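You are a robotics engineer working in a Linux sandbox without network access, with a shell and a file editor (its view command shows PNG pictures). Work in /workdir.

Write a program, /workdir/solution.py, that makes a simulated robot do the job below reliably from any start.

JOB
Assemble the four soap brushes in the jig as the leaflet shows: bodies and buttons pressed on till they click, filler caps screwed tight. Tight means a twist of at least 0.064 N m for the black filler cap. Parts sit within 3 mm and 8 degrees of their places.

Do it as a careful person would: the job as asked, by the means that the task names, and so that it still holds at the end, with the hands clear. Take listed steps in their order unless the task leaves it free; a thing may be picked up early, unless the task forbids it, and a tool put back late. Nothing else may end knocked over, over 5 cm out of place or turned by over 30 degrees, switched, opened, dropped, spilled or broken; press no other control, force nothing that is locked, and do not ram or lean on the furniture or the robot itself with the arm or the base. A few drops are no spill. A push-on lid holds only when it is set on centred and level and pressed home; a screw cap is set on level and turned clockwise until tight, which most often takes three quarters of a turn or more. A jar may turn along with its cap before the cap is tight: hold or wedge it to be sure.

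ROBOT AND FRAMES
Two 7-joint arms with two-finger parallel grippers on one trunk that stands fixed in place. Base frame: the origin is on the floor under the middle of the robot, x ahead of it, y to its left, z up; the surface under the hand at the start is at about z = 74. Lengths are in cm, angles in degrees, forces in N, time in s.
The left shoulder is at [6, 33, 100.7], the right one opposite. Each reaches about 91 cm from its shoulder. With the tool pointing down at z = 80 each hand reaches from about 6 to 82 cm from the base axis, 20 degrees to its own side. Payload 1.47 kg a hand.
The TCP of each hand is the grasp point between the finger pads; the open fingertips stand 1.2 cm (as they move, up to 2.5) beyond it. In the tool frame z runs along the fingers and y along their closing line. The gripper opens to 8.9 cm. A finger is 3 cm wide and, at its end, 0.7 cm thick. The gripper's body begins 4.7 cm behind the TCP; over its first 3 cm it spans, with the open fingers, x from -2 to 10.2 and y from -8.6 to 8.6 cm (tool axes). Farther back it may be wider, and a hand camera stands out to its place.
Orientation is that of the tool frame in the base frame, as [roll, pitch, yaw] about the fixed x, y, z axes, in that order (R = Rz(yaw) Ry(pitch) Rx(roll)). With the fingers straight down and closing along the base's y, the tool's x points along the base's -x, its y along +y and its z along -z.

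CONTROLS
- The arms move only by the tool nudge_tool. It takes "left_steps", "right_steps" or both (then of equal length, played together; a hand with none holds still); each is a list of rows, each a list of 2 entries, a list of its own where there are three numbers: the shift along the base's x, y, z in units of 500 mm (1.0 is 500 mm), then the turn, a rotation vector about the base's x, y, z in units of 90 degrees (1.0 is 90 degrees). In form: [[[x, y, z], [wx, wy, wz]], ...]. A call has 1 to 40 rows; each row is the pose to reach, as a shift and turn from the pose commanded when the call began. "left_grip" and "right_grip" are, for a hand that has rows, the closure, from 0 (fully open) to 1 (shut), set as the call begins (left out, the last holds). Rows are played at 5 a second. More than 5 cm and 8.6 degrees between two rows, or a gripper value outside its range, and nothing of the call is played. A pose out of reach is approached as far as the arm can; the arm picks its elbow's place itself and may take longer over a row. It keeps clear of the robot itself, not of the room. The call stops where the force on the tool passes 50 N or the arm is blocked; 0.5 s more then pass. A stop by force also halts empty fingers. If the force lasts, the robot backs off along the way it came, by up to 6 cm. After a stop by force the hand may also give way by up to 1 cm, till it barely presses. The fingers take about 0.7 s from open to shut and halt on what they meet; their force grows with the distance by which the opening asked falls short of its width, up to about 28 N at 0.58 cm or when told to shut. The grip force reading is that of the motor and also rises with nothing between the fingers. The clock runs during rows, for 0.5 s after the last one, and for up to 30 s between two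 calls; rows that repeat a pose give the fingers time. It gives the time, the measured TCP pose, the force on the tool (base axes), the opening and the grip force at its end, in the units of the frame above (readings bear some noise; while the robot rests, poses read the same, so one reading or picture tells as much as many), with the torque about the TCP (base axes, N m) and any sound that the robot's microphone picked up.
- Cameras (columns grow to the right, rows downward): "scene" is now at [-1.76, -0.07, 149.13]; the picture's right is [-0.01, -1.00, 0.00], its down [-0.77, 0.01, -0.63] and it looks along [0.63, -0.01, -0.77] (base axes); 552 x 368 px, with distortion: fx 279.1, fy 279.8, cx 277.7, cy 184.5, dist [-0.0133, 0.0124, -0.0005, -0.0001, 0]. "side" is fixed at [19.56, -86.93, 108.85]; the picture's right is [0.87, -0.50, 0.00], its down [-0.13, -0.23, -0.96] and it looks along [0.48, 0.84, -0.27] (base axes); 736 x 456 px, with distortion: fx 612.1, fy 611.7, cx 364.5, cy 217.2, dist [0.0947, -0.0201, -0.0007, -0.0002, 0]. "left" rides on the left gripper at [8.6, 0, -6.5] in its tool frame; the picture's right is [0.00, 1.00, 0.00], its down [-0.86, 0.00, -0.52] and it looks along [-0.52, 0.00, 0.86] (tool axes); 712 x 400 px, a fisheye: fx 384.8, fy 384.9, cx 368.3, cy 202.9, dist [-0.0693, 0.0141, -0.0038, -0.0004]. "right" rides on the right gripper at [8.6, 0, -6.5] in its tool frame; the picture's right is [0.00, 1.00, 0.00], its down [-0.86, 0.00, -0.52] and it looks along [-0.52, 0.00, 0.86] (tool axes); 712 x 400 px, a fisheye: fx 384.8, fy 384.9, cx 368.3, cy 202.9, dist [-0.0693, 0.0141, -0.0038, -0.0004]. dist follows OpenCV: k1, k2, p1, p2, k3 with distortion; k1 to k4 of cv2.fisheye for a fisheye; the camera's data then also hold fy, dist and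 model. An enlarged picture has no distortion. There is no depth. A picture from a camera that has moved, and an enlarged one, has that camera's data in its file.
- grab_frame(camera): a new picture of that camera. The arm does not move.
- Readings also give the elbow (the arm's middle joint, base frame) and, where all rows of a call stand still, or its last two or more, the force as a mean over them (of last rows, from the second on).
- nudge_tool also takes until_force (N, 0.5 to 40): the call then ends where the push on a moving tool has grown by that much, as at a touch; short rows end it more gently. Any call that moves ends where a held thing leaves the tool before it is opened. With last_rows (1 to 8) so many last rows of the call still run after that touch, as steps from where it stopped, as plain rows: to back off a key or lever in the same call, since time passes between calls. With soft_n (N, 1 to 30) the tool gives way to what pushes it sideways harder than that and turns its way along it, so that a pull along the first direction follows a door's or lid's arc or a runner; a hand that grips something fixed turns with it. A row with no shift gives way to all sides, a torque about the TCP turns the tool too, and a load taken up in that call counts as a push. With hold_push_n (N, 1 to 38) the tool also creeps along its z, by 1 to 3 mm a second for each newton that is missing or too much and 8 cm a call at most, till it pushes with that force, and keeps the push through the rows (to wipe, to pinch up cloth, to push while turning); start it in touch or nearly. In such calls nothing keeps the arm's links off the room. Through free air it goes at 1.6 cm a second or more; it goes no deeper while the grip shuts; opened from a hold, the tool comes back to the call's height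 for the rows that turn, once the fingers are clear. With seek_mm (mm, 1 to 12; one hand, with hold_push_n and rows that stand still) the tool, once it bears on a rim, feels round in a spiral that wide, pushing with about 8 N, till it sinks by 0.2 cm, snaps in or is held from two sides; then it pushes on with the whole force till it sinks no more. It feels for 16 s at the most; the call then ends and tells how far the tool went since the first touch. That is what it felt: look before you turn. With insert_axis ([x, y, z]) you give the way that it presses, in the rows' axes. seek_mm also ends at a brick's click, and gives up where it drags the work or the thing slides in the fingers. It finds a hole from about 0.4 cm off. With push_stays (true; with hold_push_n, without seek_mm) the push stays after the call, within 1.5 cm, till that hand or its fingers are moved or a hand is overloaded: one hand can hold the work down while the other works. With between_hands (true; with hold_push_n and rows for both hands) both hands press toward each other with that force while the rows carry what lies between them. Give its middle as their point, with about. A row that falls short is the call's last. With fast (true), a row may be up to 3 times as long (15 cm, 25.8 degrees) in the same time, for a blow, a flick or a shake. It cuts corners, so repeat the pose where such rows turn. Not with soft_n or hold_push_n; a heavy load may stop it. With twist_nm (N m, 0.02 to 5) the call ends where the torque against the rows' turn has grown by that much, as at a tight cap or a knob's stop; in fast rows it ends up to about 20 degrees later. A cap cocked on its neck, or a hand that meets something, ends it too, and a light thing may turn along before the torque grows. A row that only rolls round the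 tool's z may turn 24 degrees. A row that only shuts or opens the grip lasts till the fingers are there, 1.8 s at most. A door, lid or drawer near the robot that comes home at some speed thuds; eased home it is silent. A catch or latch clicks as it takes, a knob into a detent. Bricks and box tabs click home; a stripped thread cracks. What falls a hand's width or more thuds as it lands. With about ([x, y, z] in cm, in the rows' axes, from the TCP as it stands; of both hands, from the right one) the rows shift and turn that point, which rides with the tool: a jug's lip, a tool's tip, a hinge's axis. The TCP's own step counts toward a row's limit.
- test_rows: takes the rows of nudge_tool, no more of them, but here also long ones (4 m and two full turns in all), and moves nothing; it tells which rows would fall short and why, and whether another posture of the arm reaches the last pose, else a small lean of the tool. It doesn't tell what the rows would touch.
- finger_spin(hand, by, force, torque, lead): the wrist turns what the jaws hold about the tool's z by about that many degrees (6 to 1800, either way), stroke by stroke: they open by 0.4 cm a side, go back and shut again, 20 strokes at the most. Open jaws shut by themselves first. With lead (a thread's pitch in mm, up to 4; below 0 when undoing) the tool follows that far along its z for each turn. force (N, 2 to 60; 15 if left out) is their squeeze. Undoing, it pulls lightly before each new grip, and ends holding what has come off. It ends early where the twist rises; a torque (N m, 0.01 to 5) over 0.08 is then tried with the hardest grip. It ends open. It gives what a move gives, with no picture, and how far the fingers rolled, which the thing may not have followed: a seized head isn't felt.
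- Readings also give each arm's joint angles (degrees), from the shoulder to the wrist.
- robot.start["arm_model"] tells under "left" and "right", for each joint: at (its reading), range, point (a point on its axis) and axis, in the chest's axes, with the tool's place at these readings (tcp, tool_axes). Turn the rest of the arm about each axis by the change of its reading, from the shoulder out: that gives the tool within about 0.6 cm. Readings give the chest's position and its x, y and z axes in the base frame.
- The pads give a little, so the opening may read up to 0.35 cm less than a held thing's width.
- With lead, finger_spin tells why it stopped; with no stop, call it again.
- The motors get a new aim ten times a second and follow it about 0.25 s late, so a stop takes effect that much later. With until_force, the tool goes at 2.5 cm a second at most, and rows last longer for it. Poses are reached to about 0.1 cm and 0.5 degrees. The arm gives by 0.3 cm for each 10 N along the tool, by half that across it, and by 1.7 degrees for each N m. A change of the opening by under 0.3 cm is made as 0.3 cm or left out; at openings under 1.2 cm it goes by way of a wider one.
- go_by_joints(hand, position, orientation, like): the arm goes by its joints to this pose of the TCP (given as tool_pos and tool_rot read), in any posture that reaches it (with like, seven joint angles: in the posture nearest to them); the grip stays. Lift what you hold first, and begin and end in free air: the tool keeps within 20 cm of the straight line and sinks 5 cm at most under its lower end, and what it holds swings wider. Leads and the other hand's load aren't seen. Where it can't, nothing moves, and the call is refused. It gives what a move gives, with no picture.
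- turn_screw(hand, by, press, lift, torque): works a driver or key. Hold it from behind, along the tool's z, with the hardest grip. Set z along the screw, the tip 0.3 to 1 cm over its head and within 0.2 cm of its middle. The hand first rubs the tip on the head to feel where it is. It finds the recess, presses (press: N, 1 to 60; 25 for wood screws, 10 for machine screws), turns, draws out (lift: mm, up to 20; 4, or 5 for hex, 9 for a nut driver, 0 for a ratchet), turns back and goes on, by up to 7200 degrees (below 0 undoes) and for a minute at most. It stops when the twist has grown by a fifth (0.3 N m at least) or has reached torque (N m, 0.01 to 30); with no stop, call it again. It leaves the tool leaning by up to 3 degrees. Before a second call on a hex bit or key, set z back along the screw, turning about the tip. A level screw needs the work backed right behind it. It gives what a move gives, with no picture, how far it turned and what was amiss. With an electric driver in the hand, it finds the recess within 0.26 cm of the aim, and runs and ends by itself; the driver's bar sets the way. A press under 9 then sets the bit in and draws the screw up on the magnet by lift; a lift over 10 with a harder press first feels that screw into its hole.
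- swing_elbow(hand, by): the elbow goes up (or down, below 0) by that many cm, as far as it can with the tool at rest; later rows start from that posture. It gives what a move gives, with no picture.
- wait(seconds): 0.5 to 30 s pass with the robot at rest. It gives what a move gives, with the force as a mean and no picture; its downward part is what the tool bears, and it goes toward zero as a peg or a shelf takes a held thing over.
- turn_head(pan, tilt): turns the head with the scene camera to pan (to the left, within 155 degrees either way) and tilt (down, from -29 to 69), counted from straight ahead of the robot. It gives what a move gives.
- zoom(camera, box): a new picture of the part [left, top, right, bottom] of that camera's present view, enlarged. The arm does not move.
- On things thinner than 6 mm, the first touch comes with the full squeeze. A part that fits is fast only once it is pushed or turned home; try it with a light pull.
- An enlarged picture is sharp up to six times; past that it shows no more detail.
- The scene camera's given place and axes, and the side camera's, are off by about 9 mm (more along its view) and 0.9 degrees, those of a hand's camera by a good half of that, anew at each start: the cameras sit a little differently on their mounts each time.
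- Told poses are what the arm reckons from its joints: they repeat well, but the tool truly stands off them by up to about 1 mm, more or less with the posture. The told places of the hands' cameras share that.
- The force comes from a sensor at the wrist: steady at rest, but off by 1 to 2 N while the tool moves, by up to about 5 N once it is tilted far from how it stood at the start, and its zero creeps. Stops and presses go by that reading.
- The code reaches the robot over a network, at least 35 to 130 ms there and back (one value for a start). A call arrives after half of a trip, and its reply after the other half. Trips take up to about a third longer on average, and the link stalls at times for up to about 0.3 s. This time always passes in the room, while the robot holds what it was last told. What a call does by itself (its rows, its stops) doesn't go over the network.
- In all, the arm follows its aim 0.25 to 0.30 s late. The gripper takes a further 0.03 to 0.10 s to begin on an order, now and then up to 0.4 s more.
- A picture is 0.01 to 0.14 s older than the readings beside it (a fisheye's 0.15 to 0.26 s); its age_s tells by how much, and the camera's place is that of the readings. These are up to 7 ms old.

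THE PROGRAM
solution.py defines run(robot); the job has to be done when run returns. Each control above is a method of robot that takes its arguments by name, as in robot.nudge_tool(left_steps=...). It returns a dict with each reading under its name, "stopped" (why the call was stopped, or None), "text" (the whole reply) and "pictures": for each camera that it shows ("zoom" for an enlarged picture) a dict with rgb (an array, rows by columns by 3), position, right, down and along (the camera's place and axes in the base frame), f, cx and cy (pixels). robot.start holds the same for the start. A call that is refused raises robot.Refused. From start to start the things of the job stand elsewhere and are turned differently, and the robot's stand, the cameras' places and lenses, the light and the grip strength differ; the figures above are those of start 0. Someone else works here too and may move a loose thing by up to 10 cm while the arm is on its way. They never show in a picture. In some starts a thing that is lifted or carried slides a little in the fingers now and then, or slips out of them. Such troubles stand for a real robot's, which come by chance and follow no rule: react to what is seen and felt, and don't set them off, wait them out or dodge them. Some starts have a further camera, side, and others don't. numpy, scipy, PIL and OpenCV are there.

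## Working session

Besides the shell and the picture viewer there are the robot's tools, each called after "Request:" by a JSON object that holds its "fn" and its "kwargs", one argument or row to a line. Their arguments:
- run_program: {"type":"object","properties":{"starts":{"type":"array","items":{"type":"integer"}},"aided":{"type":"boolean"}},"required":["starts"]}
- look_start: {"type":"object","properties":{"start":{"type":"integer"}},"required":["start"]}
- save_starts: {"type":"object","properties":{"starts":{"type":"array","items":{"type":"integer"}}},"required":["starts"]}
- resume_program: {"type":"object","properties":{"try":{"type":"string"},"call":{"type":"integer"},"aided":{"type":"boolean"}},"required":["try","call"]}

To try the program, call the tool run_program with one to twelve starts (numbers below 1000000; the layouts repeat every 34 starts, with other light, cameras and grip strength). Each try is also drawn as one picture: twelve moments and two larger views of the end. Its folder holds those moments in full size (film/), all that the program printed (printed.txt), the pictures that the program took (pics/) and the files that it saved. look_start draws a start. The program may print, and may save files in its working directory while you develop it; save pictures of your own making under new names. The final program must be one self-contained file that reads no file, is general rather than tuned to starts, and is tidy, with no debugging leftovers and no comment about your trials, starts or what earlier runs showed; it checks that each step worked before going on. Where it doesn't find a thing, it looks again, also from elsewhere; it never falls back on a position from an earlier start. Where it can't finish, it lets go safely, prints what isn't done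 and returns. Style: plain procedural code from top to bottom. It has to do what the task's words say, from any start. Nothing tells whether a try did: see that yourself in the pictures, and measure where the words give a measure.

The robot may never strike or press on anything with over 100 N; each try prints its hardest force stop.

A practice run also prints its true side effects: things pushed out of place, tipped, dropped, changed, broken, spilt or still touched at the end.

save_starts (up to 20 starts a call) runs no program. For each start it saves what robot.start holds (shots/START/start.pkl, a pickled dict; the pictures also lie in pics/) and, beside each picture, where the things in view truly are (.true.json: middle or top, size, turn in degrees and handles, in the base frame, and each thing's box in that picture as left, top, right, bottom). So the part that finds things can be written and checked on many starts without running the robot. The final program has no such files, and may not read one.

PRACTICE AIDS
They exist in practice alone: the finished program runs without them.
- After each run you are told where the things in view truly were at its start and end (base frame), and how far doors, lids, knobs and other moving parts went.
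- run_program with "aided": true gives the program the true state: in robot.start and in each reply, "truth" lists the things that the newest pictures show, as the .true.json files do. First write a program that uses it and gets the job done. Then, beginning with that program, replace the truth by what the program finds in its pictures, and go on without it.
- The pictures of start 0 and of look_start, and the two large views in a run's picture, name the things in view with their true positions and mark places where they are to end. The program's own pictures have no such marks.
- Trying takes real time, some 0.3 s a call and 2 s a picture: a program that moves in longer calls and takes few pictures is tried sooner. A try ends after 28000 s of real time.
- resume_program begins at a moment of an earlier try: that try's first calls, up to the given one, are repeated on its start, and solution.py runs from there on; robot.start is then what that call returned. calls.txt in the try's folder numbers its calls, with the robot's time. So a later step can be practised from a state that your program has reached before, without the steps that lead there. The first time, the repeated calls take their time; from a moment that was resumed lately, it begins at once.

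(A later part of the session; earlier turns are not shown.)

```bash
cd /workdir && cat src/35_shapes.py; cat dev/ck.py dev/log.sh
```

```text
# ---------------------------------------------------------------- the parts' edges
# Edges are a table with one row for each bit of edge: its point, its direction, the normals of the
# two faces that meet there, its weight if both faces are seen, and its weight if only one is.

def circle(radius, x=0.0):
    angles = np.radians(np.arange(0, 360, 10))
    return np.column_stack([x + radius * np.cos(angles), radius * np.sin(angles), 0 * angles])


def mirrored(half):
    """A closed outline from the corners of its half on the +y side, listed from +x to -x."""
    return np.array([[x, y, 0] for x, y in half] + [[x, -y, 0] for x, y in half[::-1]], float)


def rim(outline, inset, z, slopes, crease=1.0, silhouette=1.0):
    """A level edge round an outline. The slopes are the elevations of its faces' normals."""
    rows = []
    for start, end in zip(outline, np.roll(outline, -1, 0)):
        length, along = np.linalg.norm(end - start), unit(end - start)
        outward, count = np.cross(along, UP), int(length / 0.25) + 1
        faces = [np.cos(slope) * outward + np.sin(slope) * UP for slope in np.radians(slopes)]
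        for share in (np.arange(count) + 0.5) / count:
            point = start + (end - start) * share - inset * outward + z * UP
            rows.append([*point, *along, *faces[0], *faces[1], crease * length / count, silhouette * length / count])
    return np.array(rows)


def flank(outline, low, high):
    """The upright edges at an outline's corners; they count where they are part of the silhouette."""
    outward = np.cross(unit(np.roll(outline, -1, 0) - outline), UP)
    count = int((high - low) / 0.15) + 1
    return np.array([[*(corner + (low + (high - low) * share) * UP), *UP, *before, *after, 0, (high - low) / count]
                     for corner, before, after in zip(outline, np.roll(outward, 1, 0), outward)
                     for share in (np.arange(count) + 0.5) / count])


def drum(outline, low, high, bevels, crease):
    """An upright prism with a bevel at its lower and at its upper edge."""
    foot, top = bevels
    return np.vstack([rim(outline, foot, low, (-90, -45), crease), rim(outline, 0, low + foot, (-45, 0), 0),
                      flank(outline, low + foot, high - top),
                      rim(outline, 0, high - top, (0, 45), crease), rim(outline, top, high, (45, 90), crease)])


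PAD_OUTLINE = mirrored([(2.29, 1.38), (2.17, 1.5), (-2.17, 1.5), (-2.29, 1.38)])
BODY_OUTLINE = mirrored([(13.4, 0.45), (13.1, 1.15), (12.2, 1.5), (9.0, 1.5), (6.0, 1.3), (3.6, 1.35), (1.85, 1.7),
                         (-1.7, 1.7), (-2.45, 1.2), (-2.7, 0.3)])
WINDOW_OUTLINE = mirrored([(9.25, 0.45), (8.9, 0.8), (4.85, 0.8), (4.5, 0.45)])
EDGES = {
    "pad": np.vstack([drum(PAD_OUTLINE, 1.53, 2.18, (0.1, 0.1), 0.02), rim(circle(0.43), 0, 2.6, (90, 90), 0.5)]),
    "body": np.vstack([drum(BODY_OUTLINE, 0, 1.98, (0.1, 0.06), 0.05), rim(WINDOW_OUTLINE, 0, 2.0, (90, 90), 0.3),
                       rim(circle(0.68), 0, 2.0, (90, 90), 1.0), rim(circle(0.41, NECK_X), 0, 2.8, (90, 90), 3.0)]),
    "plunger": np.vstack([drum(circle(0.6), 0, 2.4, (0.12, 0.08), 0.4)]
                         + [rim(circle(0.6), 0, z, (0, 0), 0.3) for z in (0.6, 0.75)]),
    "button": np.vstack([drum(circle(1.1), 0, 1.28, (0.04, 0.04), 0.1), rim(circle(0.65), 0, 0, (-90, -90), 1.5)]),
    "cap": np.vstack([drum(circle(1.08), 0, 1.39, (0.02, 0.03), 0.2), rim(circle(0.71), 0, 0, (-90, -90), 1.5)]),
}


def model_of(kind, colour, xs=(-9, 99), above=-1.0):
    """What the fit needs to know of a part, or of the piece of it within xs and above a height."""
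    edges = EDGES[kind]
    edges = edges[(edges[:, 0] > xs[0]) & (edges[:, 0] < xs[1]) & (edges[:, 2] > above)]
    low, high = edges[:, :3].min(0), edges[:, :3].max(0)
    return {"edges": edges, "colour": colour, "middle": (low + high) / 2, "size": np.linalg.norm(high - low)}


# ---------------------------------------------------------------- fitting edges to pictures

def magnification(view, points):
    """Pixels for each cm at the points."""
    return view["focal"][0] / ((points - view["pose"][:3, 3]) @ view["pose"][:3, 2])


def visible_edges(view, edges, pose):
    """The points, pixels, normals in the picture and weights of the bits of edge that face a camera."""
    sight = carried(inverse(pose), view["pose"][:3, 3]) - edges[:, :3]
    facing = sum(np.sum(edges[:, start:start + 3] * sight, axis=1) > 0 for start in (6, 9))
    weights = np.choose(facing, [0, edges[:, 13], edges[:, 12]])
    edges, weights = edges[weights > 0], weights[weights > 0]
    points = carried(pose, edges[:, :3])
    pixels = project(view, points)
    along = project(view, points + 0.01 * edges[:, 3:6] @ pose[:3, :3].T) - pixels
    weights = weights * np.linalg.norm(along, axis=1) / (0.01 * magnification(view, points))
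    return points, pixels, unit(along[:, ::-1] * [1, -1]), weights


def features(view, point, colour):
    """The picture as smooth channels in which a change of colour counts more than one of brightness."""
    if view.get("features for") != colour:
        logs = np.log(blur(view["image"], max(0.012 * magnification(view, point), 0.8)) + 20)
        level, weight = logs.mean(-1, keepdims=True), 0.45 if colour in HUES else 0.85
        view.update({"features for": colour, "features": 2.9 * (logs - level) + weight * level})
    return view["features"]


def edge_field(view, point, colour, cell):
    """A small picture of how clearly edges run at each angle, and its scale."""
    scale = 1 / (cell * magnification(view, point))
    fine = cv2.resize(features(view, point, colour), None, fx=2 * scale, fy=2 * scale, interpolation=cv2.INTER_AREA)
    down, right = np.gradient(fine, axis=(0, 1))
    double = np.stack([np.sum(right ** 2 - down ** 2, -1), np.sum(2 * right * down, -1)], -1)
    field = double / (np.linalg.norm(double, axis=-1, keepdims=True) + 0.045 ** 2)
    mask = colour_mask(cv2.resize(view["image"], field.shape[1::-1], interpolation=cv2.INTER_AREA), colour)
    field *= cv2.dilate(np.float32(mask), np.ones((7, 7)))[..., None]
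    return cv2.resize(blur(field, 1.6), None, fx=0.5, fy=0.5, interpolation=cv2.INTER_AREA), scale


def search_poses(views, model, rotations, middles, count, handicap=0.0):
    """The few poses, among these rotations and places of the model's middle, that best explain the pictures."""
    centre, cell = middles.mean((0, 1)), np.interp(model["size"], [4, 16], [0.07, 0.13])
    fields = [edge_field(view, centre, model["colour"], cell) for view in views]
    places = [(project(view, middles) + 0.5) * scale - 0.5 for view, (_, scale) in zip(views, fields)]
    found = []
    for rotation in rotations:
        score, pose = -handicap, pose_of(centre - rotation @ model["middle"], rotation)
        for view, (field, scale), place in zip(views, fields, places):
            _, pixels, normals, weights = visible_edges(view, model["edges"], pose)
            offsets = np.int32(np.rint((pixels - project(view, centre)) * scale)).clip(-150, 150)
            reach = int(np.abs(offsets).max(initial=1))
            template = np.zeros((2 * reach + 1, 2 * reach + 1, 2), np.float32)
            double = np.column_stack([normals[:, 0] ** 2 - normals[:, 1] ** 2, 2 * normals[:, 0] * normals[:, 1]])
            np.add.at(template, (offsets[:, 1] + reach, offsets[:, 0] + reach), double * weights[:, None])
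            padded = cv2.copyMakeBorder(field, reach, reach, reach, reach, cv2.BORDER_CONSTANT)
            match = cv2.matchTemplate(padded, template, cv2.TM_CCORR)
            score = score + sample(match, place, cv2.BORDER_CONSTANT) - 0.15 * weights.sum()
        found.append((score.max(), shifted(pose, middles.reshape(-1, 3)[score.argmax()] - centre)))
    return [pose for _, pose in sorted(found, key=lambda entry: -entry[0])[:count]]


def edge_gaps(view, model, pose, reach):
    """For each visible bit of edge: how far off the nearest clear edge in the picture is, and how clear."""
    channels = features(view, carried(pose, model["middle"]), model["colour"])
    points, pixels, normals, weights = visible_edges(view, model["edges"], pose)
    offsets, zoom = np.linspace(-reach, reach, 41), magnification(view, points)[:, None, None]
    line = pixels[:, None] + normals[:, None] * offsets[:, None] * zoom
    steps = [0.02 * zoom * direction[:, None] for direction in (normals, normals[:, ::-1] * [1, -1])]
    across, along = (np.linalg.norm(sample(channels, line + step) - sample(channels, line - step), axis=-1)
                     for step in steps)
    summit = (across >= np.roll(across, 1, 1)) & (across >= np.roll(across, -1, 1)) & (np.abs(offsets) < reach)
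    clear = np.maximum(across - along, 0) * summit * in_picture(view, pixels)[:, None]
    nearest = np.argmax(np.sqrt(clear) * np.exp(-(offsets / reach) ** 2), axis=1)
    clear = clear[np.arange(len(points)), nearest]
    return points, normals / zoom[:, 0], weights, offsets[nearest], clear ** 2 / (clear ** 2 + 0.06 ** 2)


def refine_pose(views, model, pose, expected=None, spread=(3, 3, 3, 60, 60, 60), axes=np.eye(3)):
    """Moves a pose onto the edges in the pictures. Returns it with the matched and the whole length of edge.

    The spread tells by how much, along and about the axes, it is likely to differ from the expected pose.
    """
    expected, middle = pose if expected is None else expected, model["middle"]
    stiffness = 0.03 / np.array(spread)[:, None] * np.kron(np.eye(2), axes.T)
    for reach in (0.25, 0.25, 0.18, 0.18, 0.12, 0.12, 0.08, 0.06, 0.06, 0.06):
        centre, rows, gaps, trust, whole = carried(pose, middle), [], [], [], 0.0
        for view in views:
            points, normals, weights, offsets, clear = edge_gaps(view, model, pose, reach)
            slopes = np.column_stack([np.sum((project(view, points + 0.01 * axis) - project(view, points)) * normals, 1)
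                                      for axis in np.eye(3)]) / 0.01
            rows.append(np.hstack([slopes, np.radians(np.cross(points - centre, slopes))]))
            gaps.append(offsets)
            trust.append(weights * clear)
            whole += weights.sum()
        rows, gaps, trust = np.vstack(rows), np.concatenate(gaps), np.concatenate(trust)
        back = np.concatenate([carried(expected, middle) - centre, rotation_vector(expected[:3, :3] @ pose[:3, :3].T)])
        change = np.zeros(6)
        for _ in range(4):
            root = np.sqrt(trust / (1 + ((gaps - rows @ change) / (0.3 * reach)) ** 2))
            change = np.linalg.lstsq(np.vstack([rows * root[:, None], stiffness]),
                                     np.concatenate([gaps * root, stiffness @ back]), rcond=None)[0]
        rotation = turn(change[3:], 1) @ pose[:3, :3]
        pose = pose_of(centre + change[:3] - rotation @ middle, rotation)
    return pose, np.sum(trust * np.exp(-(gaps / 0.05) ** 2)), whole


def lattice(centre, spans, step, axes=np.eye(3)):
    """Points round a centre, as an array with one row for each column of them."""
    ticks = [np.arange(-round(span / step), round(span / step) + 1) * step for span in spans]
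    return centre + np.stack(np.meshgrid(*ticks), -1).reshape(-1, len(ticks[2]), 3) @ axes.T


def fit_near(view, model, expected, spans, spread, axes=np.eye(3), pitches=(0,)):
    """The pose near an expected one that a picture shows, and the share of the edges that match."""
    seen = in_picture(view, project(view, carried(expected, model["edges"][:, :3])))
    model = dict(model, edges=model["edges"][seen | ~seen.any()])
    rotations = [turn(axes[:, 1], pitch) @ expected[:3, :3] for pitch in pitches]
    middles = lattice(carried(expected, model["middle"]), spans, 0.07, axes)
    starts = [expected] + search_poses([view], model, rotations, middles, 2)
    pose, matched, whole = max((refine_pose([view], model, start, expected, spread, axes) for start in starts),
                               key=lambda fit: fit[1])
    return pose, matched / whole


def leanings(tilts, step):
    """Rotations that lean the z axis by these angles, in directions about a step apart."""
    return [turn("z", yaw) @ turn("y", tilt) @ turn("z", -yaw) for tilt in tilts
            for yaw in np.linspace(0, 360, max(1, round(360 * np.sin(np.radians(tilt)) / step)), endpoint=False)]


def likely_rotations(kind, toppled):
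    """The ways in which a part may stand; for pads and bodies either the upright or the toppled ways."""
    if kind == "body":
        leans = [turn("x", roll) for roll in (30, -30, 90, -90, 180)] if toppled else leanings([0], 1) + [
            turn("y", pitch) for pitch in (-9, 9)]
        return [turn("z", yaw) @ lean for yaw in range(0, 360, 3) for lean in leans]
    if kind == "pad":
        leans = leanings((55, 90, 165) if toppled else (0, 17, 34), 22)
        return [lean @ turn("z", spin) for lean in leans for spin in range(0, 180, 15 if toppled else 9)]
    return leanings(range(0, 181, 15), 15)


def likeness(views, model, pose):
    """How much the inside of a part's outline shows the part's colour."""
    inside = carried(pose, (model["edges"][::7, :3] + model["middle"]) / 2)
    return np.mean([colour_mask(sample(view["image"], project(view, inside)[None]), model["colour"]) for view in views])


def taken(part, middles):
    """Whether other parts of the same colour are known to be at these places."""
    others = [middle_of(other) for other in state["parts"]
              if other["measured"] and other["colour"] == part["colour"] and other is not part]
    return np.any(np.linalg.norm(middles[..., None, :] - np.reshape(others, (-1, 3)), axis=-1) < 0.9, axis=-1)


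def judge_fit(views, part, model, pose):
    """The merit of a pose and the share of its edges that match. Each view may be a little off.

    The ends of a lying part are hard to tell apart, so it counts which way it was known to point.
    """
    fits = [refine_pose([view], model, pose, spread=(0.05, 0.05, 0.05, 0.3, 0.3, 0.3)) for view in views]
    matched, whole = sum(fit[1] for fit in fits), sum(fit[2] for fit in fits)
    sunk = ramp(-clearance(pose, np.vstack(BLOCKS[part["kind"]]), state["lowest ground"]), 0.35, 1.0)
    unlike = ramp(likeness(views, model, pose), 0.5, 0.2) if part["kind"] in ROUND else 0.0
    share = matched / whole - 0.4 * (sunk + unlike) - taken(part, carried(pose, MIDDLE[part["kind"]]))
    return (share - 0.45 + 0.05 * pose[:2, 2] @ part["pose"][:2, 2]) * whole, share


def fit_loose(views, part, slack):
    """The pose of a loose part within slack of its rough place, and the share of the edges that match."""
    kind, model, fits = part["kind"], model_of(part["kind"], part["colour"]), []
    middles = lattice(middle_of(part) + 0.4 * UP, (slack, slack, 1.0 + slack / 4), 0.08 + slack / 70)
    flip = pose_of(model["middle"], turn("x", 180)) @ pose_of(-model["middle"])
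    for toppled in (False,) if kind in ROUND else (False, True):
        for start in search_poses(views, model, likely_rotations(kind, toppled), middles, 5, 9.0 * taken(part, middles)):
            for pose in (start, start @ flip) if kind in ROUND else (start,):
                pose = refine_pose(views, model, pose)[0]
                fits.append((*judge_fit(views, part, model, pose), pose))
        _, share, pose = max(fits, key=lambda fit: fit[0])
        if share > 0.6:
            break
    return pose, share
exec(open('/workdir/dev/lib.py').read())
def ck(f):
    s,c=pickle.load(open('/workdir/runs/'+f,'rb')); state.clear(); state.update(s)
    state['ground']=height_map([carried(state['bench'],b) for b in (MAT,PLATE)])
    state['lowest ground']=cv2.erode(state['ground'],np.ones((9,9)))
    return s
#!/bin/bash
# usage: log.sh RUN [from-pattern] ; env V=1 shows pushes
f=$(ls -d /workdir/runs/$1* | head -1)/log.txt
P='dump d|   mount|   push|   turn'; [ -n "$V" ] && P='dump d|   mount'
if [ -n "$2" ]; then sed -n "/$2/,\$p" $f; else cat $f; fi | grep -Ev "$P" | cut -c1-${W:-200}
```

```bash
cd /workdir && V=1 W=170 dev/log.sh 015_start4 "CHECKPOINT cap0" | head -90
```

```text
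 851.5 #617 CHECKPOINT cap0 call 617 real 1694 pics 113
 851.5 #617 PLAN cap 0 left cost 2.92 True [53.02 -5.04 75.58] tool 0.00 point [0.  0.  0.7] in tool [0.   0.   2.11]
 860.8 #619 hover cap left [52.91 -5.11 74.88] tilt 0.0 dir 94 yaw -9.8 moved [-0.11 -0.07  0.  ] share 0.82 | err [-0.09 -0.11 -0.02] true tilt 0 yaw 0.0
 864.0 #621 down False [ 0.07 -0.    0.01] [0.1 0.3 0. ]
 865.0 #622 shut 2.17 27.5 [-0.4  0.   0.4]
 869.9 #625 in hand [63.8  22.33 83.27] tilt 0.2 dir -176 yaw 29.7 moved [ 0.02 -0.02 -0.01] share 0.84 | err [-0.   -0.07 -0.03] true tilt 0 yaw 69.0
 869.9 #625 support [56.24 24.3  78.28] tilt 0.0 dir -112 yaw -0.5 moved [ 0.2  -0.05 -0.  ] share 0.87 | err [-0.01 -0.04  0.08] true tilt 0 yaw 0.0
 872.1 #626   above | cap [67.5, 24.3, 82.1] tilt 0 yaw 69.0
 872.1 #626      push [67.48 24.31 84.22] [ 0. -0.  0.] room 1.41 False
 872.9 #627      push [67.44 24.29 84.01] [ 0.  -0.1  0.1] room 1.20 False
 873.7 #628      push [67.42 24.32 83.8 ] [0.  0.1 0. ] room 0.99 False
 874.5 #629      push [67.41 24.29 83.67] [-1.1 -0.1  1.4] room 0.86 False
 875.3 #630      push [67.42 24.29 83.66] [-1.7 -0.1  3.5] room 0.85 False
 876.1 #631      push [67.42 24.29 83.66] [-1.6 -0.1  3.5] room 0.85 False
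 877.0 #632      push [67.42 24.29 83.66] [-2.4 -0.2  5.2] room 0.85 False
 878.0 #633      push [67.42 24.29 83.66] [-0.3  0.1  4.7] room 0.85 False
 878.0 #633 peck cap (0, 0) height 0.55 gave way [-0.04  0.04]
 880.6 #634      turn 44.80 [-0.03  0.07  0.52] [-0.24 -0.45  3.3 ] twist -0.000 0
 882.8 #635      turn 89.80 [-0.02  0.11  0.47] [ 0.  -0.8  3.1] twist 0.000 0
 890.9 #640      turn 135.10 [-0.    0.11  0.43] [-0.92 -0.28  1.3 ] twist 0.000 0
 893.1 #641      turn 179.70 [-0.01  0.15  0.4 ] [-0.7 -0.7  2.6] twist -0.000 0
 901.7 #646      turn 224.40 [0.   0.17 0.39] [-0.31 -0.46  2.5 ] twist 0.010 0
 903.9 #647      turn 269.40 [-0.    0.16  0.38] [-0.9 -1.2  2.9] twist 0.029 0
 912.0 #652      turn 314.60 [-0.04  0.19  0.38] [ 0.44 -0.56  0.3 ] twist -0.000 0
 914.2 #653      turn 359.30 [-0.04  0.2   0.33] [-0.7 -0.8  2.9] twist 0.020 0
 922.4 #658      turn 404.40 [-0.01  0.21  0.37] [-0.65 -0.59  2.4 ] twist 0.010 0
 924.6 #659      turn 449.50 [-0.06  0.22  0.33] [-0.8 -0.5  2.4] twist 0.009 0
 933.5 #664      turn 494.30 [-0.03  0.2   0.32] [-0.25 -1.03  0.2 ] twist 0.009 0
 935.7 #665      turn 539.60 [0.02 0.19 0.28] [-1.3 -3.3  2.7] twist 0.030 0
 944.0 #670      turn 584.50 [0.05 0.17 0.3 ] [-0.55 -1.99  2.4 ] twist -0.001 0
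 946.2 #671      turn 629.40 [0.07 0.18 0.27] [-1.2 -1.4  2.6] twist 0.019 0
 954.3 #676      turn 674.50 [0.1  0.18 0.29] [-0.26 -2.57  2.5 ] twist -0.001 0
 954.3 #677       STOP nudge_tool stopped in row 7 (left hand): the torque grew by the amount asked; the commanded pose is now the measured one
 956.1 #677      turn 700.80 [0.08 0.16 0.28] [-0.52 -1.37  1.  ] twist -0.030 4
 957.1 #678      turn 706.70 [0.06 0.16 0.27] [-1.48 -1.16  2.5 ] twist 0.080 3
 958.1 #679      turn 712.60 [0.07 0.15 0.26] [-1.14 -1.13  2.9 ] twist 0.100 2
 958.1 #679 screwed 712.60 height 0.26 twist 0.100 | cap [67.4, 24.5, 81.0] tilt 0 yaw 77.0
 962.0 #683 seated? [67.47 24.33 80.47] tilt 0.3 dir 141 yaw 29.9 off [ 0.05  0.09 -0.07] share 0.83 | err [ 0.06 -0.17  0.17] true tilt 0 yaw 77.0
 962.0 #683 RESULT cap 0 True
 962.0 #683 CHECKPOINT cap1 call 683 real 1953 pics 116
 962.0 #683 PLAN cap 1 left cost 3.05 True [ 57.03 -16.89  75.58] tool 5.00 point [0.  0.  0.7] in tool [0.   0.   2.11]
 969.6 #685 hover cap left [ 57.04 -16.95  74.88] tilt 0.0 dir -150 yaw 6.9 moved [ 0.01 -0.06  0.  ] share 0.80 | err [14.14 -5.05  0.88] true tilt 0 yaw -91.0
 972.8 #687 down False [-0.01 -0.02 -0.02] [-0.3 -0.   0.1]
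 973.8 #688 shut 2.13 28.3 [-0.4 -0.   0.3]
 978.9 #691 in hand [63.68 15.71 83.22] tilt 1.0 dir 23 yaw 29.9 moved [ 0.01 -0.02 -0.04] share 0.79 | err [-3.7  -8.78  2.92] true tilt 0 yaw 77.0
 978.9 #691 support [56.27 17.73 78.28] tilt 0.0 dir -122 yaw -0.8 moved [ 0.25 -0.02 -0.  ] share 0.89 | err [ 0.02 -0.04  0.08] true tilt 0 yaw 0.0
 981.1 #692   above | cap [67.4, 24.5, 81.0] tilt 0 yaw 77.0
 981.1 #692      push [67.25 17.47 84.2 ] [-0. -0.  0.] room 1.41 False
 982.0 #693      push [67.27 17.49 83.96] [-0.   0.1  0.3] room 1.17 False
 982.8 #694      push [67.26 17.51 83.75] [-0.1  0.3  0.2] room 0.96 False
 983.6 #695      push [67.23 17.52 83.66] [-1.4  0.8  1.7] room 0.87 False
 984.4 #696      push [67.23 17.52 83.66] [-1.8  0.8  3.8] room 0.87 False
 985.2 #697      push [67.23 17.52 83.66] [-1.7  0.7  3.7] room 0.87 False
 986.0 #698      push [67.23 17.52 83.66] [-1.6  0.7  3.7] room 0.87 False
 986.9 #699      push [67.24 17.52 83.65] [-2.4  0.8  5.3] room 0.86 False
 986.9 #699 peck cap (0, 0) height 0.56 gave way [-0.02  0.04]
 989.5 #700      turn 44.59 [-0.02  0.05  0.5 ] [-1.94  0.75  3.7 ] twist 0.010 0
 991.7 #701      turn 89.88 [-0.    0.09  0.45] [-2.1  0.2  3.6] twist 0.024 0
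1000.3 #706      turn 135.07 [0.04 0.1  0.47] [-0.86 -0.32  2.8 ] twist 0.031 0
1002.6 #707      turn 179.77 [0.   0.1  0.44] [-0.7  0.   2.6] twist 0.012 0
1011.0 #712      turn 224.86 [0.02 0.09 0.41] [-0.82 -0.02  2.5 ] twist 0.001 0
1013.2 #713      turn 269.85 [0.03 0.11 0.35] [-0.7  0.   2.6] twist 0.002 0
1022.3 #718      turn 314.85 [0.05 0.13 0.35] [-0.15 -0.71  2.2 ] twist 0.022 0
1024.5 #719      turn 359.95 [-0.01  0.16  0.3 ] [-0.7 -0.2  2.5] twist 0.022 0
1033.2 #724      turn 405.24 [0.01 0.2  0.25] [-0.69 -0.29  2.5 ] twist 0.021 0
1035.5 #725      turn 449.94 [-0.03  0.25  0.23] [-0.4  0.1  2.3] twist 0.021 0
1043.7 #730      turn 495.13 [-0.13  0.25  0.18] [-1.06 -0.71  1.2 ] twist 0.012 0
1045.9 #731      turn 540.03 [-0.08  0.23  0.11] [-1.1  0.   2.7] twist 0.032 0
1054.2 #736      turn 585.12 [-0.05  0.27  0.09] [ 0.76 -0.9   2.3 ] twist 0.011 0
1056.4 #737      turn 630.01 [-0.06  0.24  0.06] [-1.3   0.3   2.69] twist 0.032 0
1065.4 #742      turn 675.10 [-0.01  0.23  0.06] [-0.82 -0.36  2.8 ] twist 0.031 0
1065.4 #743       STOP nudge_tool stopped in row 7 (left hand): the torque grew by the amount asked; the commanded pose is now the measured one
1067.6 #743      turn 709.19 [-0.1   0.22  0.04] [-0.38 -0.52  0.8 ] twist -0.038 4
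1068.6 #744      turn 715.09 [-0.03  0.21  0.04] [-1.84 -1.11  2.3 ] twist 0.115 3
1068.6 #744 screwed 715.09 height 0.04 twist 0.115 | cap [67.4, 24.5, 81.0] tilt 0 yaw 77.0
1072.4 #748 seated? [67.45 17.68 80.49] tilt 0.1 dir -180 yaw 29.8 off [0.   0.07 0.17] share 0.76 | err [ 0.04 -6.82  0.19] true tilt 0 yaw 77.0
1072.4 #748 RESULT cap 1 True
1072.4 #748 CHECKPOINT cap2 call 748 real 2217 pics 119
1072.4 #748 PLAN cap 2 left cost 3.58 True [ 42.81 -11.93  74.68] tool 0.00 point [0.  0.  0.7] in tool [0.   0.   2.11]
1079.7 #750 hover cap left [ 42.78 -11.94  73.98] tilt 0.0 dir 44 yaw -0.4 moved [-0.03 -0.01  0.  ] share 0.87 | err [-0.12 -0.04 -0.02] true tilt 0 yaw -91.0
1082.8 #752 down False [ 0.04  0.04 -0.03] [-0.  -0.2  0.2]
1083.9 #753 shut 2.13 27.7 [-0.1 -0.4  0.3]
1089.0 #756 in hand [63.74  9.17 83.26] tilt 0.6 dir -169 yaw 29.7 moved [ 0.01 -0.01  0.03] share 0.70 | err [-0.07 -0.03  0.06] true tilt 0 yaw -16.0
1089.0 #756 support [56.24 11.14 78.28] tilt 0.0 dir -113 yaw -0.6 moved [ 0.24 -0.02 -0.  ] share 0.89 | err [-0.01 -0.01  0.08] true tilt 0 yaw 0.0
1091.2 #757   above | cap [67.5, 11.1, 82.1] tilt 0 yaw -16.0
1091.2 #757      push [67.44 11.09 84.11] [-0.  0.  0.] room 1.38 False
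1092.0 #758      push [67.43 11.1  83.9 ] [ 0.1  0.  -0. ] room 1.17 False
1092.8 #759      push [67.43 11.12 83.67] [ 0.1  0.1 -0.5] room 0.94 False
1093.6 #760      push [67.44 11.08 83.65] [-0.7  0.4  1.7] room 0.92 False
1094.5 #761      push [67.45 11.08 83.64] [-1.2  0.3  3.6] room 0.91 False
```

```bash
cd /workdir && for r in runs/015_start*; do echo $r; grep -E "screwed" $r/log.txt | cut -c1-150 | head -8; done
```

```text
runs/015_start0
1266.9 #895 screwed 725.55 height 0.24 twist 0.293 | cap [72.3, 9.4, 81.0] tilt 0 yaw 157.0
1382.5 #963 screwed 722.46 height 0.29 twist 0.169 | cap [72.5, 2.9, 81.0] tilt 0 yaw 66.0
1476.7 #1038 screwed 315.08 height 0.41 twist 0.016 | cap [72.4, 2.8, 81.0] tilt 0 yaw 66.0
1706.5 #1181 screwed 404.71 height 1.00 twist 0.029 | cap [72.5, 2.8, 81.0] tilt 0 yaw 66.0
1832.9 #1261 screwed 727.10 height 0.66 twist 0.370 | cap [72.5, 2.8, 81.0] tilt 0 yaw 66.0
1986.7 #1381 screwed 112.77 height 0.54 twist 0.113 | cap [72.4, 2.7, 81.0] tilt 0 yaw 66.0
runs/015_start1
1071.8 #766 screwed 718.37 height 0.45 twist 0.130 | cap [72.2, 4.5, 81.0] tilt 1 yaw -64.0
1212.7 #848 screwed 189.61 height 1.47 twist -0.001 | cap [72.2, 4.4, 81.4] tilt 0 yaw 172.0
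1296.8 #895 screwed 555.74 height 0.40 twist 0.139 | cap [72.3, 4.3, 81.0] tilt 2 yaw -26.0
1481.9 #1001 screwed 634.51 height -0.14 twist 0.122 | cap [72.1, 4.4, 81.0] tilt 0 yaw -29.0
1589.4 #1063 screwed 721.87 height 0.41 twist 0.125 | cap [72.2, 4.4, 81.0] tilt 0 yaw -29.0
1767.0 #1160 screwed 550.79 height 0.28 twist 0.096 | cap [72.2, 4.4, 81.0] tilt 0 yaw -29.0
1877.5 #1222 screwed 710.83 height 0.12 twist 0.101 | cap [72.3, -8.6, 81.0] tilt 0 yaw 79.0
1988.6 #1284 screwed 712.18 height 0.17 twist 0.100 | cap [72.3, -8.6, 81.0] tilt 0 yaw 79.0
runs/015_start11
 997.5 #711 screwed 714.45 height 0.19 twist 0.111 | cap [72.3, 14.4, 81.0] tilt 0 yaw -39.0
1114.8 #776 screwed 711.45 height 0.31 twist 0.101 | cap [72.3, 14.4, 81.0] tilt 0 yaw -39.0
1306.0 #885 screwed 732.31 height 0.25 twist 0.111 | cap [72.3, 14.4, 81.0] tilt 0 yaw -39.0
1416.5 #949 screwed 720.20 height 0.15 twist 0.150 | cap [72.4, 14.4, 81.0] tilt 0 yaw -39.0
1523.8 #1011 screwed 708.65 height 0.22 twist 0.102 | cap [72.4, -5.4, 81.0] tilt 0 yaw -65.0
runs/015_start17
1254.3 #902 screwed 718.10 height 0.20 twist 0.110 | cap [67.3, 19.3, 81.0] tilt 0 yaw 25.0
1359.6 #967 screwed 711.00 height -0.09 twist 0.102 | cap [67.4, 12.8, 81.0] tilt 0 yaw -22.0
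1479.1 #1036 screwed 725.39 height 0.58 twist 0.384 | cap [67.4, 12.8, 81.0] tilt 0 yaw -22.0
1648.1 #1135 screwed 541.51 height 0.12 twist 0.110 | cap [67.4, 12.8, 81.0] tilt 0 yaw -22.0
1756.8 #1199 screwed 718.18 height 0.19 twist 0.110 | cap [67.4, 12.8, 81.0] tilt 0 yaw -22.0
runs/015_start18
1070.1 #753 screwed 714.00 height 0.20 twist 0.110 | cap [67.4, 24.4, 81.0] tilt 0 yaw 74.0
1175.5 #816 screwed 719.90 height 0.16 twist 0.110 | cap [67.5, 17.9, 81.0] tilt 0 yaw -180.0
1281.5 #879 screwed 715.70 height 0.43 twist 0.110 | cap [67.4, 17.9, 81.0] tilt 0 yaw -180.0
1573.7 #1038 screwed 135.47 height -0.62 twist 0.020 | cap [67.4, 17.9, 81.0] tilt 0 yaw -180.0
runs/015_start2
1160.9 #785 screwed 713.95 height 0.44 twist 0.121 | cap [72.2, 9.5, 81.0] tilt 0 yaw -83.0
1405.3 #919 screwed 725.38 height 0.19 twist 0.211 | cap [72.4, 9.4, 81.0] tilt 0 yaw -137.0
1527.8 #988 screwed 726.76 height 0.25 twist 0.250 | cap [72.4, 9.4, 81.0] tilt 0 yaw -137.0
1646.9 #1057 screwed 725.09 height 0.33 twist 0.203 | cap [72.2, -3.7, 81.0] tilt 3 yaw 97.0
1850.7 #1170 screwed 729.78 height 0.30 twist 0.120 | cap [72.2, -3.8, 81.0] tilt 0 yaw 150.0
1999.4 #1264 screwed 143.37 height 0.70 twist -0.011 | cap [73.5, -4.6, 79.5] tilt 117 yaw -170.0
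2143.7 #1344 screwed 715.47 height 0.12 twist 0.119 | cap [73.6, -4.7, 79.5] tilt 116 yaw -171.0
runs/015_start20
1500.4 #958 screwed 711.60 height 0.20 twist 0.107 | cap [62.4, 2.9, 81.0] tilt 0 yaw 42.0
1610.2 #1024 screwed 715.70 height 0.37 twist 0.113 | cap [62.4, 3.0, 81.0] tilt 0 yaw 43.0
1799.6 #1133 screwed 742.50 height 0.50 twist 0.120 | cap [62.4, 3.0, 81.0] tilt 0 yaw 43.0
1993.2 #1247 screwed 736.60 height 0.27 twist 0.121 | cap [62.4, 3.0, 81.0] tilt 0 yaw 43.0
runs/015_start21
1293.8 #909 screwed 709.42 height 0.30 twist 0.129 | cap [56.9, -21.7, 75.6] tilt 0 yaw -83.0
1488.0 #1019 screwed 734.60 height 0.25 twist 0.121 | cap [56.9, -21.7, 75.6] tilt 0 yaw -83.0
1602.1 #1082 screwed 709.76 height 0.38 twist 0.101 | cap [67.1, 3.0, 81.0] tilt 0 yaw -9.0
1808.4 #1203 screwed 744.50 height 0.33 twist 0.110 | cap [67.1, 2.8, 81.0] tilt 0 yaw 2.0
2008.9 #1324 screwed 555.25 height 0.24 twist 0.111 | cap [67.2, 2.9, 81.0] tilt 0 yaw 7.0
2120.1 #1389 screwed 712.40 height 0.21 twist 0.110 | cap [67.2, 2.9, 81.0] tilt 0 yaw 7.0
runs/015_start3
1580.2 #1181 screwed 715.99 height 0.51 twist 0.108 | cap [77.5, 24.5, 81.0] tilt 0 yaw -148.0
1766.3 #1289 screwed 729.82 height 0.52 twist 0.108 | cap [77.3, 24.3, 81.0] tilt 0 yaw -109.0
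1970.6 #1413 screwed 738.11 height 0.28 twist 0.104 | cap [77.4, 24.4, 81.0] tilt 0 yaw -85.0
2078.8 #1479 screwed 714.13 height 0.48 twist 0.110 | cap [77.4, 24.3, 81.0] tilt 0 yaw -85.0
2278.2 #1598 screwed 734.79 height 0.31 twist 0.097 | cap [77.4, 24.3, 81.0] tilt 0 yaw -85.0
2422.9 #1711 screwed 117.93 height 0.31 twist 0.044 | cap [77.1, 24.5, 81.0] tilt 0 yaw -84.0
2554.8 #1784 screwed 134.88 height -0.36 twist 0.013 | cap [77.4, 17.7, 78.9] tilt 0 yaw 28.0
2731.6 #1887 screwed 225.06 height -0.46 twist -0.027 | cap [78.0, 17.5, 78.9] tilt 0 yaw 8.0
runs/015_start4
 958.1 #679 screwed 712.60 height 0.26 twist 0.100 | cap [67.4, 24.5, 81.0] tilt 0 yaw 77.0
1068.6 #744 screwed 715.09 height 0.04 twist 0.115 | cap [67.4, 24.5, 81.0] tilt 0 yaw 77.0
1177.9 #809 screwed 714.91 height 0.42 twist 0.120 | cap [67.2, 11.3, 81.0] tilt 0 yaw -9.0
1379.6 #927 screwed 736.10 height 0.38 twist 0.130 | cap [67.2, 11.1, 81.0] tilt 0 yaw 12.0
1571.8 #1040 screwed 732.60 height -0.01 twist 0.110 | cap [67.4, 11.3, 81.0] tilt 0 yaw 62.0
1677.0 #1102 screwed 713.10 height 0.36 twist 0.111 | cap [67.4, 11.3, 81.0] tilt 0 yaw 62.0
1875.8 #1220 screwed 741.40 height 0.32 twist 0.110 | cap [67.4, 11.3, 81.0] tilt 0 yaw 62.0
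2070.1 #1333 screwed 745.70 height 0.46 twist 0.101 | cap [67.4, 11.3, 81.0] tilt 0 yaw 62.0
runs/015_start5
1116.5 #750 screwed 717.19 height 0.22 twist 0.108 | cap [72.4, 14.4, 81.0] tilt 0 yaw 26.0
1228.9 #817 screwed 719.25 height 0.02 twist 0.099 | cap [72.4, 14.3, 81.0] tilt 0 yaw 27.0
1339.8 #882 screwed 714.21 height 0.05 twist 0.166 | cap [72.4, 14.3, 81.0] tilt 0 yaw 27.0
1448.3 #944 screwed 709.14 height 0.15 twist 0.114 | cap [72.1, -5.3, 81.0] tilt 0 yaw -153.0
runs/015_start8
1229.1 #805 screwed 712.41 height 0.32 twist 0.099 | cap [41.1, -12.6, 74.7] tilt 180 yaw -36.0
1420.6 #914 screwed 735.10 height 0.25 twist 0.120 | cap [41.1, -12.6, 74.7] tilt 180 yaw -36.0
1621.7 #1028 screwed 713.44 height -0.09 twist 0.109 | cap [62.2, 8.0, 81.0] tilt 0 yaw 56.0
```

```bash
cd /workdir && for s in 0 2 3 8 18 20 21; do echo "== $s"; grep -E "RESULT.*False|LOST|GRIP FAILED|SET DOWN|NO PLAN|NO WAY|CARRY|NOT SEATED|PLAN .* False|Traceback" runs/015_start$s/log.txt | cut -c8-175 | head -28; done
```

```text
== 0
#210 PLAN body 0 left cost 5.41 False [56.24 31.22 75.87] tool 0.00 point [4.8 0.  1.2] in tool [0.6  0.   1.91]
#216 SET DOWN [40.25 -0.21 74.11] tilt 0.2 dir 7 yaw 45.1 1.31
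#241 CARRY stopped stopped in row 5 (right hand): the held thing left the tool; the commanded pose is now the measured one [-15.35  -3.69  -2.08] [-13.2  24.7  57.  123
#241 LOST body [43.51  0.27 83.49] stopped in row 5 (right hand): the held thing left the tool; the commanded pose is now the measured one 0.0
#614 LOST button [58.19  0.01 86.01] None 0.97
#691 PLAN button 3 right cost 23.67 False [52.51  8.02 74.62] tool 50.00 point [0.   0.   0.65] in tool [-1.2   0.    2.38]
#697 SET DOWN [ 47.58 -12.01  76.47] tilt 104.9 dir -45 yaw -45.3 17.55
#715 PLAN button 3 right cost 27.10 False [ 48.33 -13.21  74.62] tool 50.00 point [0.   0.   0.65] in tool [-1.2   0.    2.38]
#721 SET DOWN [ 47.58 -12.01  76.47] tilt 105.2 dir -45 yaw -44.7 17.60
#738 PLAN button 3 right cost 30.01 False [ 50.08 -13.97  74.62] tool 50.00 point [0.   0.   0.65] in tool [-1.2   0.    2.38]
#744 SET DOWN [ 47.58 -12.01  76.46] tilt 104.7 dir -45 yaw -45.0 17.77
#762 PLAN button 3 right cost 20.47 False [ 47.21 -12.38  75.07] tool 10.24 point [0.   0.   0.65] in tool [-0.9   0.    2.11]
#768 SET DOWN [48.   -0.72 74.54] tilt 25.0 dir 91 yaw 90.1 8.20
#1044 NOT SEATED
#1083 PLAN cap 2 right cost 24.68 False [ 58.32 -46.15  74.67] tool 50.00 point [0.  0.  0.7] in tool [-0.9   0.    2.38]
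#1089 SET DOWN [ 47.55 -11.97  75.5 ] tilt 105.1 dir -45 yaw -46.0 18.37
#1106 PLAN cap 2 right cost 17.16 False [ 48.05 -11.76  75.06] tool 11.81 point [0.  0.  0.7] in tool [-0.6   0.    2.23]
#1112 SET DOWN [48.   -0.75 74.54] tilt 25.0 dir 90 yaw 90.0 10.45
#1187 NOT SEATED
#1395 NOT SEATED
#1576 NO PLAN cap 2 0
#1576 RESULT cap 2 False
#1724 NO PLAN cap 3 0
#1724 RESULT cap 3 False
== 2
#500 PLAN plunger 3 right cost 12.01 False [ 59.47 -38.91  75.49] tool 35.18 point [0.  0.  1.8] in tool [1.2  0.   2.38]
#506 SET DOWN [48.   -0.68 75.2 ] tilt 9.9 dir 91 yaw 89.8 6.09
#523 PLAN plunger 3 right cost 12.49 False [47.78 -2.34 74.6 ] tool 55.07 point [0.  0.  1.8] in tool [-1.2   0.    2.38]
#529 SET DOWN [44.08 -8.41 74.15] tilt 5.0 dir -136 yaw 45.0 2.75
#840 NOT SEATED
#1270 NOT SEATED
#1283 NO PLAN cap 2 2
#1283 RESULT cap 2 False
== 3
#187 PLAN pad 0 right cost 2.81 False [ 76.77 -28.93  76.28] tool 18.86 point [0.   0.   1.85] in tool [0.   0.   1.91]
#194 SET DOWN [53.    6.52 74.11] tilt 0.2 dir 55 yaw 30.1 0.17
#651 CARRY stopped fell short [ 0.08 -0.18 -1.27] [170.5 -82.6 -87.2  73.1 -86.6  91.   34. ]
#692 SET DOWN [53.    6.52 74.11] tilt 0.4 dir 51 yaw 44.9 0.19
#693 CARRY stopped fell short [ 0.16 -0.23 -0.89] [166.8 -85.8 -92.3  91.9 -88.8  83.9  34.4]
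#694 CARRY stopped fell short [-0.06 -0.12 -0.91] [166.9 -85.5 -92.5  92.1 -88.4  83.8  33.9]
#766 CARRY stopped fell short [ 0.1  -0.3  -1.25] [169.8 -82.2 -87.7  74.1 -86.1  90.1  33.9]
#826 NOT SEATED
#940 CARRY stopped fell short [ 0.2  -0.64  0.01] [175.4 -80.  -90.2  72.5 -89.9  80.9  38.8]
#941 CARRY stopped fell short [ 0.18 -0.66 -0.01] [175.4 -80.  -90.3  72.6 -89.8  80.9  38.8]
#941 SET DOWN [53.    6.53 74.11] tilt 0.3 dir -13 yaw 30.1 1.34
#1070 NOT SEATED
#1349 NOT SEATED
#1534 NOT SEATED
#1717 NOT SEATED
#1790 NOT SEATED
#1830 PLAN cap 1 right cost 5.82 False [ 69.74 -31.38  74.7 ] tool 0.00 point [0.  0.  0.7] in tool [0.   0.   2.11]
#1836 SET DOWN [53.01  6.53 74.1 ] tilt 0.0 dir 50 yaw 44.8 3.38
#1893 NOT SEATED
#1901 NO PLAN cap 1 1
#1901 RESULT cap 1 False
#1901 NO PLAN cap 2 1
#1901 RESULT cap 2 False
#1901 NO PLAN cap 3 1
#1901 RESULT cap 3 False
== 8
#177 CARRY stopped stopped in row 18 (right hand): the held thing left the tool; the commanded pose is now the measured one [ 0.06  0.02 -0.  ] [-97.4 -49.8 132.2  83.1
#177 LOST pad [47.04 14.46 82.83] stopped in row 18 (right hand): the held thing left the tool; the commanded pose is now the measured one 0.0
#918 PLAN cap 1 left cost 25.67 False [ 41.1  -12.61  74.68] tool 50.00 point [0.  0.  0.7] in tool [-0.9   0.    2.38]
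#924 SET DOWN [37.66  7.92 75.5 ] tilt 105.0 dir 60 yaw 60.0 18.63
#941 PLAN cap 1 left cost 18.18 False [37.73  8.03 75.07] tool 12.28 point [0.  0.  0.7] in tool [-0.6   0.    2.23]
#947 SET DOWN [38.11 -3.21 74.54] tilt 24.7 dir -105 yaw -105.1 11.01
#1032 NO PLAN cap 2 2
#1032 RESULT cap 2 False
#1032 NO PLAN cap 3 2
#1032 RESULT cap 3 False
== 18
#189 CARRY stopped stopped in row 11 (right hand): the held thing left the tool; the commanded pose is now the measured one [ 0.07 -0.11 -0.01] [-106.9  -40.8  137.4   
#189 LOST pad [52.07  4.49 82.81] stopped in row 11 (right hand): the held thing left the tool; the commanded pose is now the measured one 0.0
#498 PLAN plunger 3 left cost 11.02 False [ 48.55 -19.78  74.56] tool 55.08 point [0.  0.  1.8] in tool [-1.2   0.    2.38]
#505 SET DOWN [43.09  2.42 74.12] tilt 5.2 dir 133 yaw -45.1 2.81
#934 NOT SEATED
#942 NO PLAN cap 2 2
#942 RESULT cap 2 False
#949 CARRY stopped fell short [0.3  0.26 1.48] [-116.8  -61.3  112.5   70.1   54.6   80.7   16.7]
#950 CARRY stopped fell short [ 0.12 -0.03  0.64] [-116.6  -61.7  113.    71.1   55.6   79.9   16.4]
#950 SET DOWN [43.01  6.5  74.07] tilt 0.1 dir 58 yaw -30.0 2.63
#951 CARRY stopped stopped in row 15 (left hand): the force on the tool passed its limit at 70 N (the readings are from after the stop); the commanded pose is now the m
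#952 CARRY stopped fell short [ 0.56 -0.39  1.48] [-78.1 -44.1 109.8 124.3  55.   52.9 -31.7]
#953 CARRY stopped fell short [-0.55  0.4  -1.56] [-129.2  -65.4  118.1   65.9   55.3   77.2   -3.4]
#1044 NOT SEATED
#1053 NO PLAN cap 3 2
#1053 RESULT cap 3 False
== 20
#464 CARRY stopped stopped in row 8 (right hand): the held thing left the tool; the commanded pose is now the measured one [  4.57 -12.35  -0.06] [ 47.7  22.  -19.  109
#464 LOST plunger [52.76 -5.7  85.35] stopped in row 8 (right hand): the held thing left the tool; the commanded pose is now the measured one 0.0
#628 PLAN plunger 3 right cost 10.64 False [ 55.71 -24.87  75.46] tool 55.07 point [0.  0.  1.8] in tool [-1.2   0.    2.38]
#634 SET DOWN [38.05 -8.35 74.11] tilt 5.0 dir -103 yaw 75.0 3.27
#788 NOT SEATED
#797 NO PLAN button 0 4
#797 RESULT button 0 False
#1251 NO PLAN cap 3 2
#1251 RESULT cap 3 False
== 21
#476 PLAN plunger 3 right cost 15.90 False [ 46.58 -13.92  74.57] tool 7.79 point [0.  0.  1.8] in tool [0.   0.   2.38]
#482 SET DOWN [43.35 -9.67 74.67] tilt 89.9 dir 105 yaw -128.6 11.74
#500 PLAN plunger 3 right cost 15.70 False [42.9  -8.74 74.57] tool 35.29 point [0.  0.  1.8] in tool [1.2  0.   2.38]
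#506 SET DOWN [43.03  3.28 75.18] tilt 10.1 dir 89 yaw 90.2 7.03
#525 PLAN plunger 3 left cost 18.33 False [43.79  1.31 74.56] tool 35.13 point [0.  0.  1.8] in tool [1.2  0.   2.38]
#531 SET DOWN [43.03 -4.3  75.18] tilt 10.1 dir -89 yaw -90.1 6.94
#550 PLAN plunger 3 right cost 21.80 False [42.62 -3.44 74.57] tool 35.27 point [0.  0.  1.8] in tool [1.2  0.   2.38]
#556 SET DOWN [43.03  3.28 75.18] tilt 10.0 dir 90 yaw 89.8 6.77
#574 PLAN plunger 3 left cost 25.28 False [43.55  2.08 74.57] tool 3.14 point [0.  0.  1.8] in tool [0.   0.   2.23]
#580 SET DOWN [41.99  8.09 74.67] tilt 90.0 dir -30 yaw -118.8 10.22
#598 PLAN plunger 3 left cost 28.24 False [43.01  7.25 74.56] tool 4.23 point [0.  0.  1.8] in tool [0.   0.   2.23]
#604 SET DOWN [42.    8.1  74.67] tilt 89.9 dir -30 yaw -15.8 10.23
#622 PLAN plunger 3 left cost 30.66 False [43.12  7.32 74.55] tool 0.39 point [0.  0.  1.8] in tool [0.   0.   2.11]
#628 SET DOWN [41.99  8.09 74.68] tilt 90.1 dir -30 yaw -137.1 10.23
#645 PLAN plunger 3 left cost 33.66 False [43.02  7.18 74.57] tool 0.11 point [0.  0.  1.8] in tool [0.   0.   2.11]
#651 SET DOWN [41.99  8.09 74.68] tilt 90.1 dir -30 yaw -164.4 10.23
#669 PLAN plunger 3 left cost 38.31 False [43.1   7.31 74.57] tool 6.77 point [0.  0.  1.8] in tool [0.   0.   2.38]
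#675 SET DOWN [41.99  8.09 74.67] tilt 90.1 dir -30 yaw 109.0 10.23
#692 PLAN plunger 3 left cost 39.66 False [43.12  7.35 74.57] tool 0.35 point [0.  0.  1.8] in tool [0.   0.   2.11]
#698 SET DOWN [41.99  8.09 74.67] tilt 89.9 dir -30 yaw -4.6 10.23
#716 PLAN plunger 3 left cost 43.24 False [42.75  6.79 74.56] tool 4.15 point [0.  0.  1.8] in tool [0.   0.   2.23]
#722 SET DOWN [41.99  8.09 74.67] tilt 90.0 dir -30 yaw 56.3 10.22
#740 PLAN plunger 3 left cost 46.23 False [43.05  7.37 74.55] tool 1.41 point [0.  0.  1.8] in tool [0.   0.   2.23]
#746 SET DOWN [41.99  8.09 74.67] tilt 89.9 dir -30 yaw -76.0 10.23
#764 RESULT plunger 3 False
#1137 NOT SEATED
#1263 NOT SEATED
```

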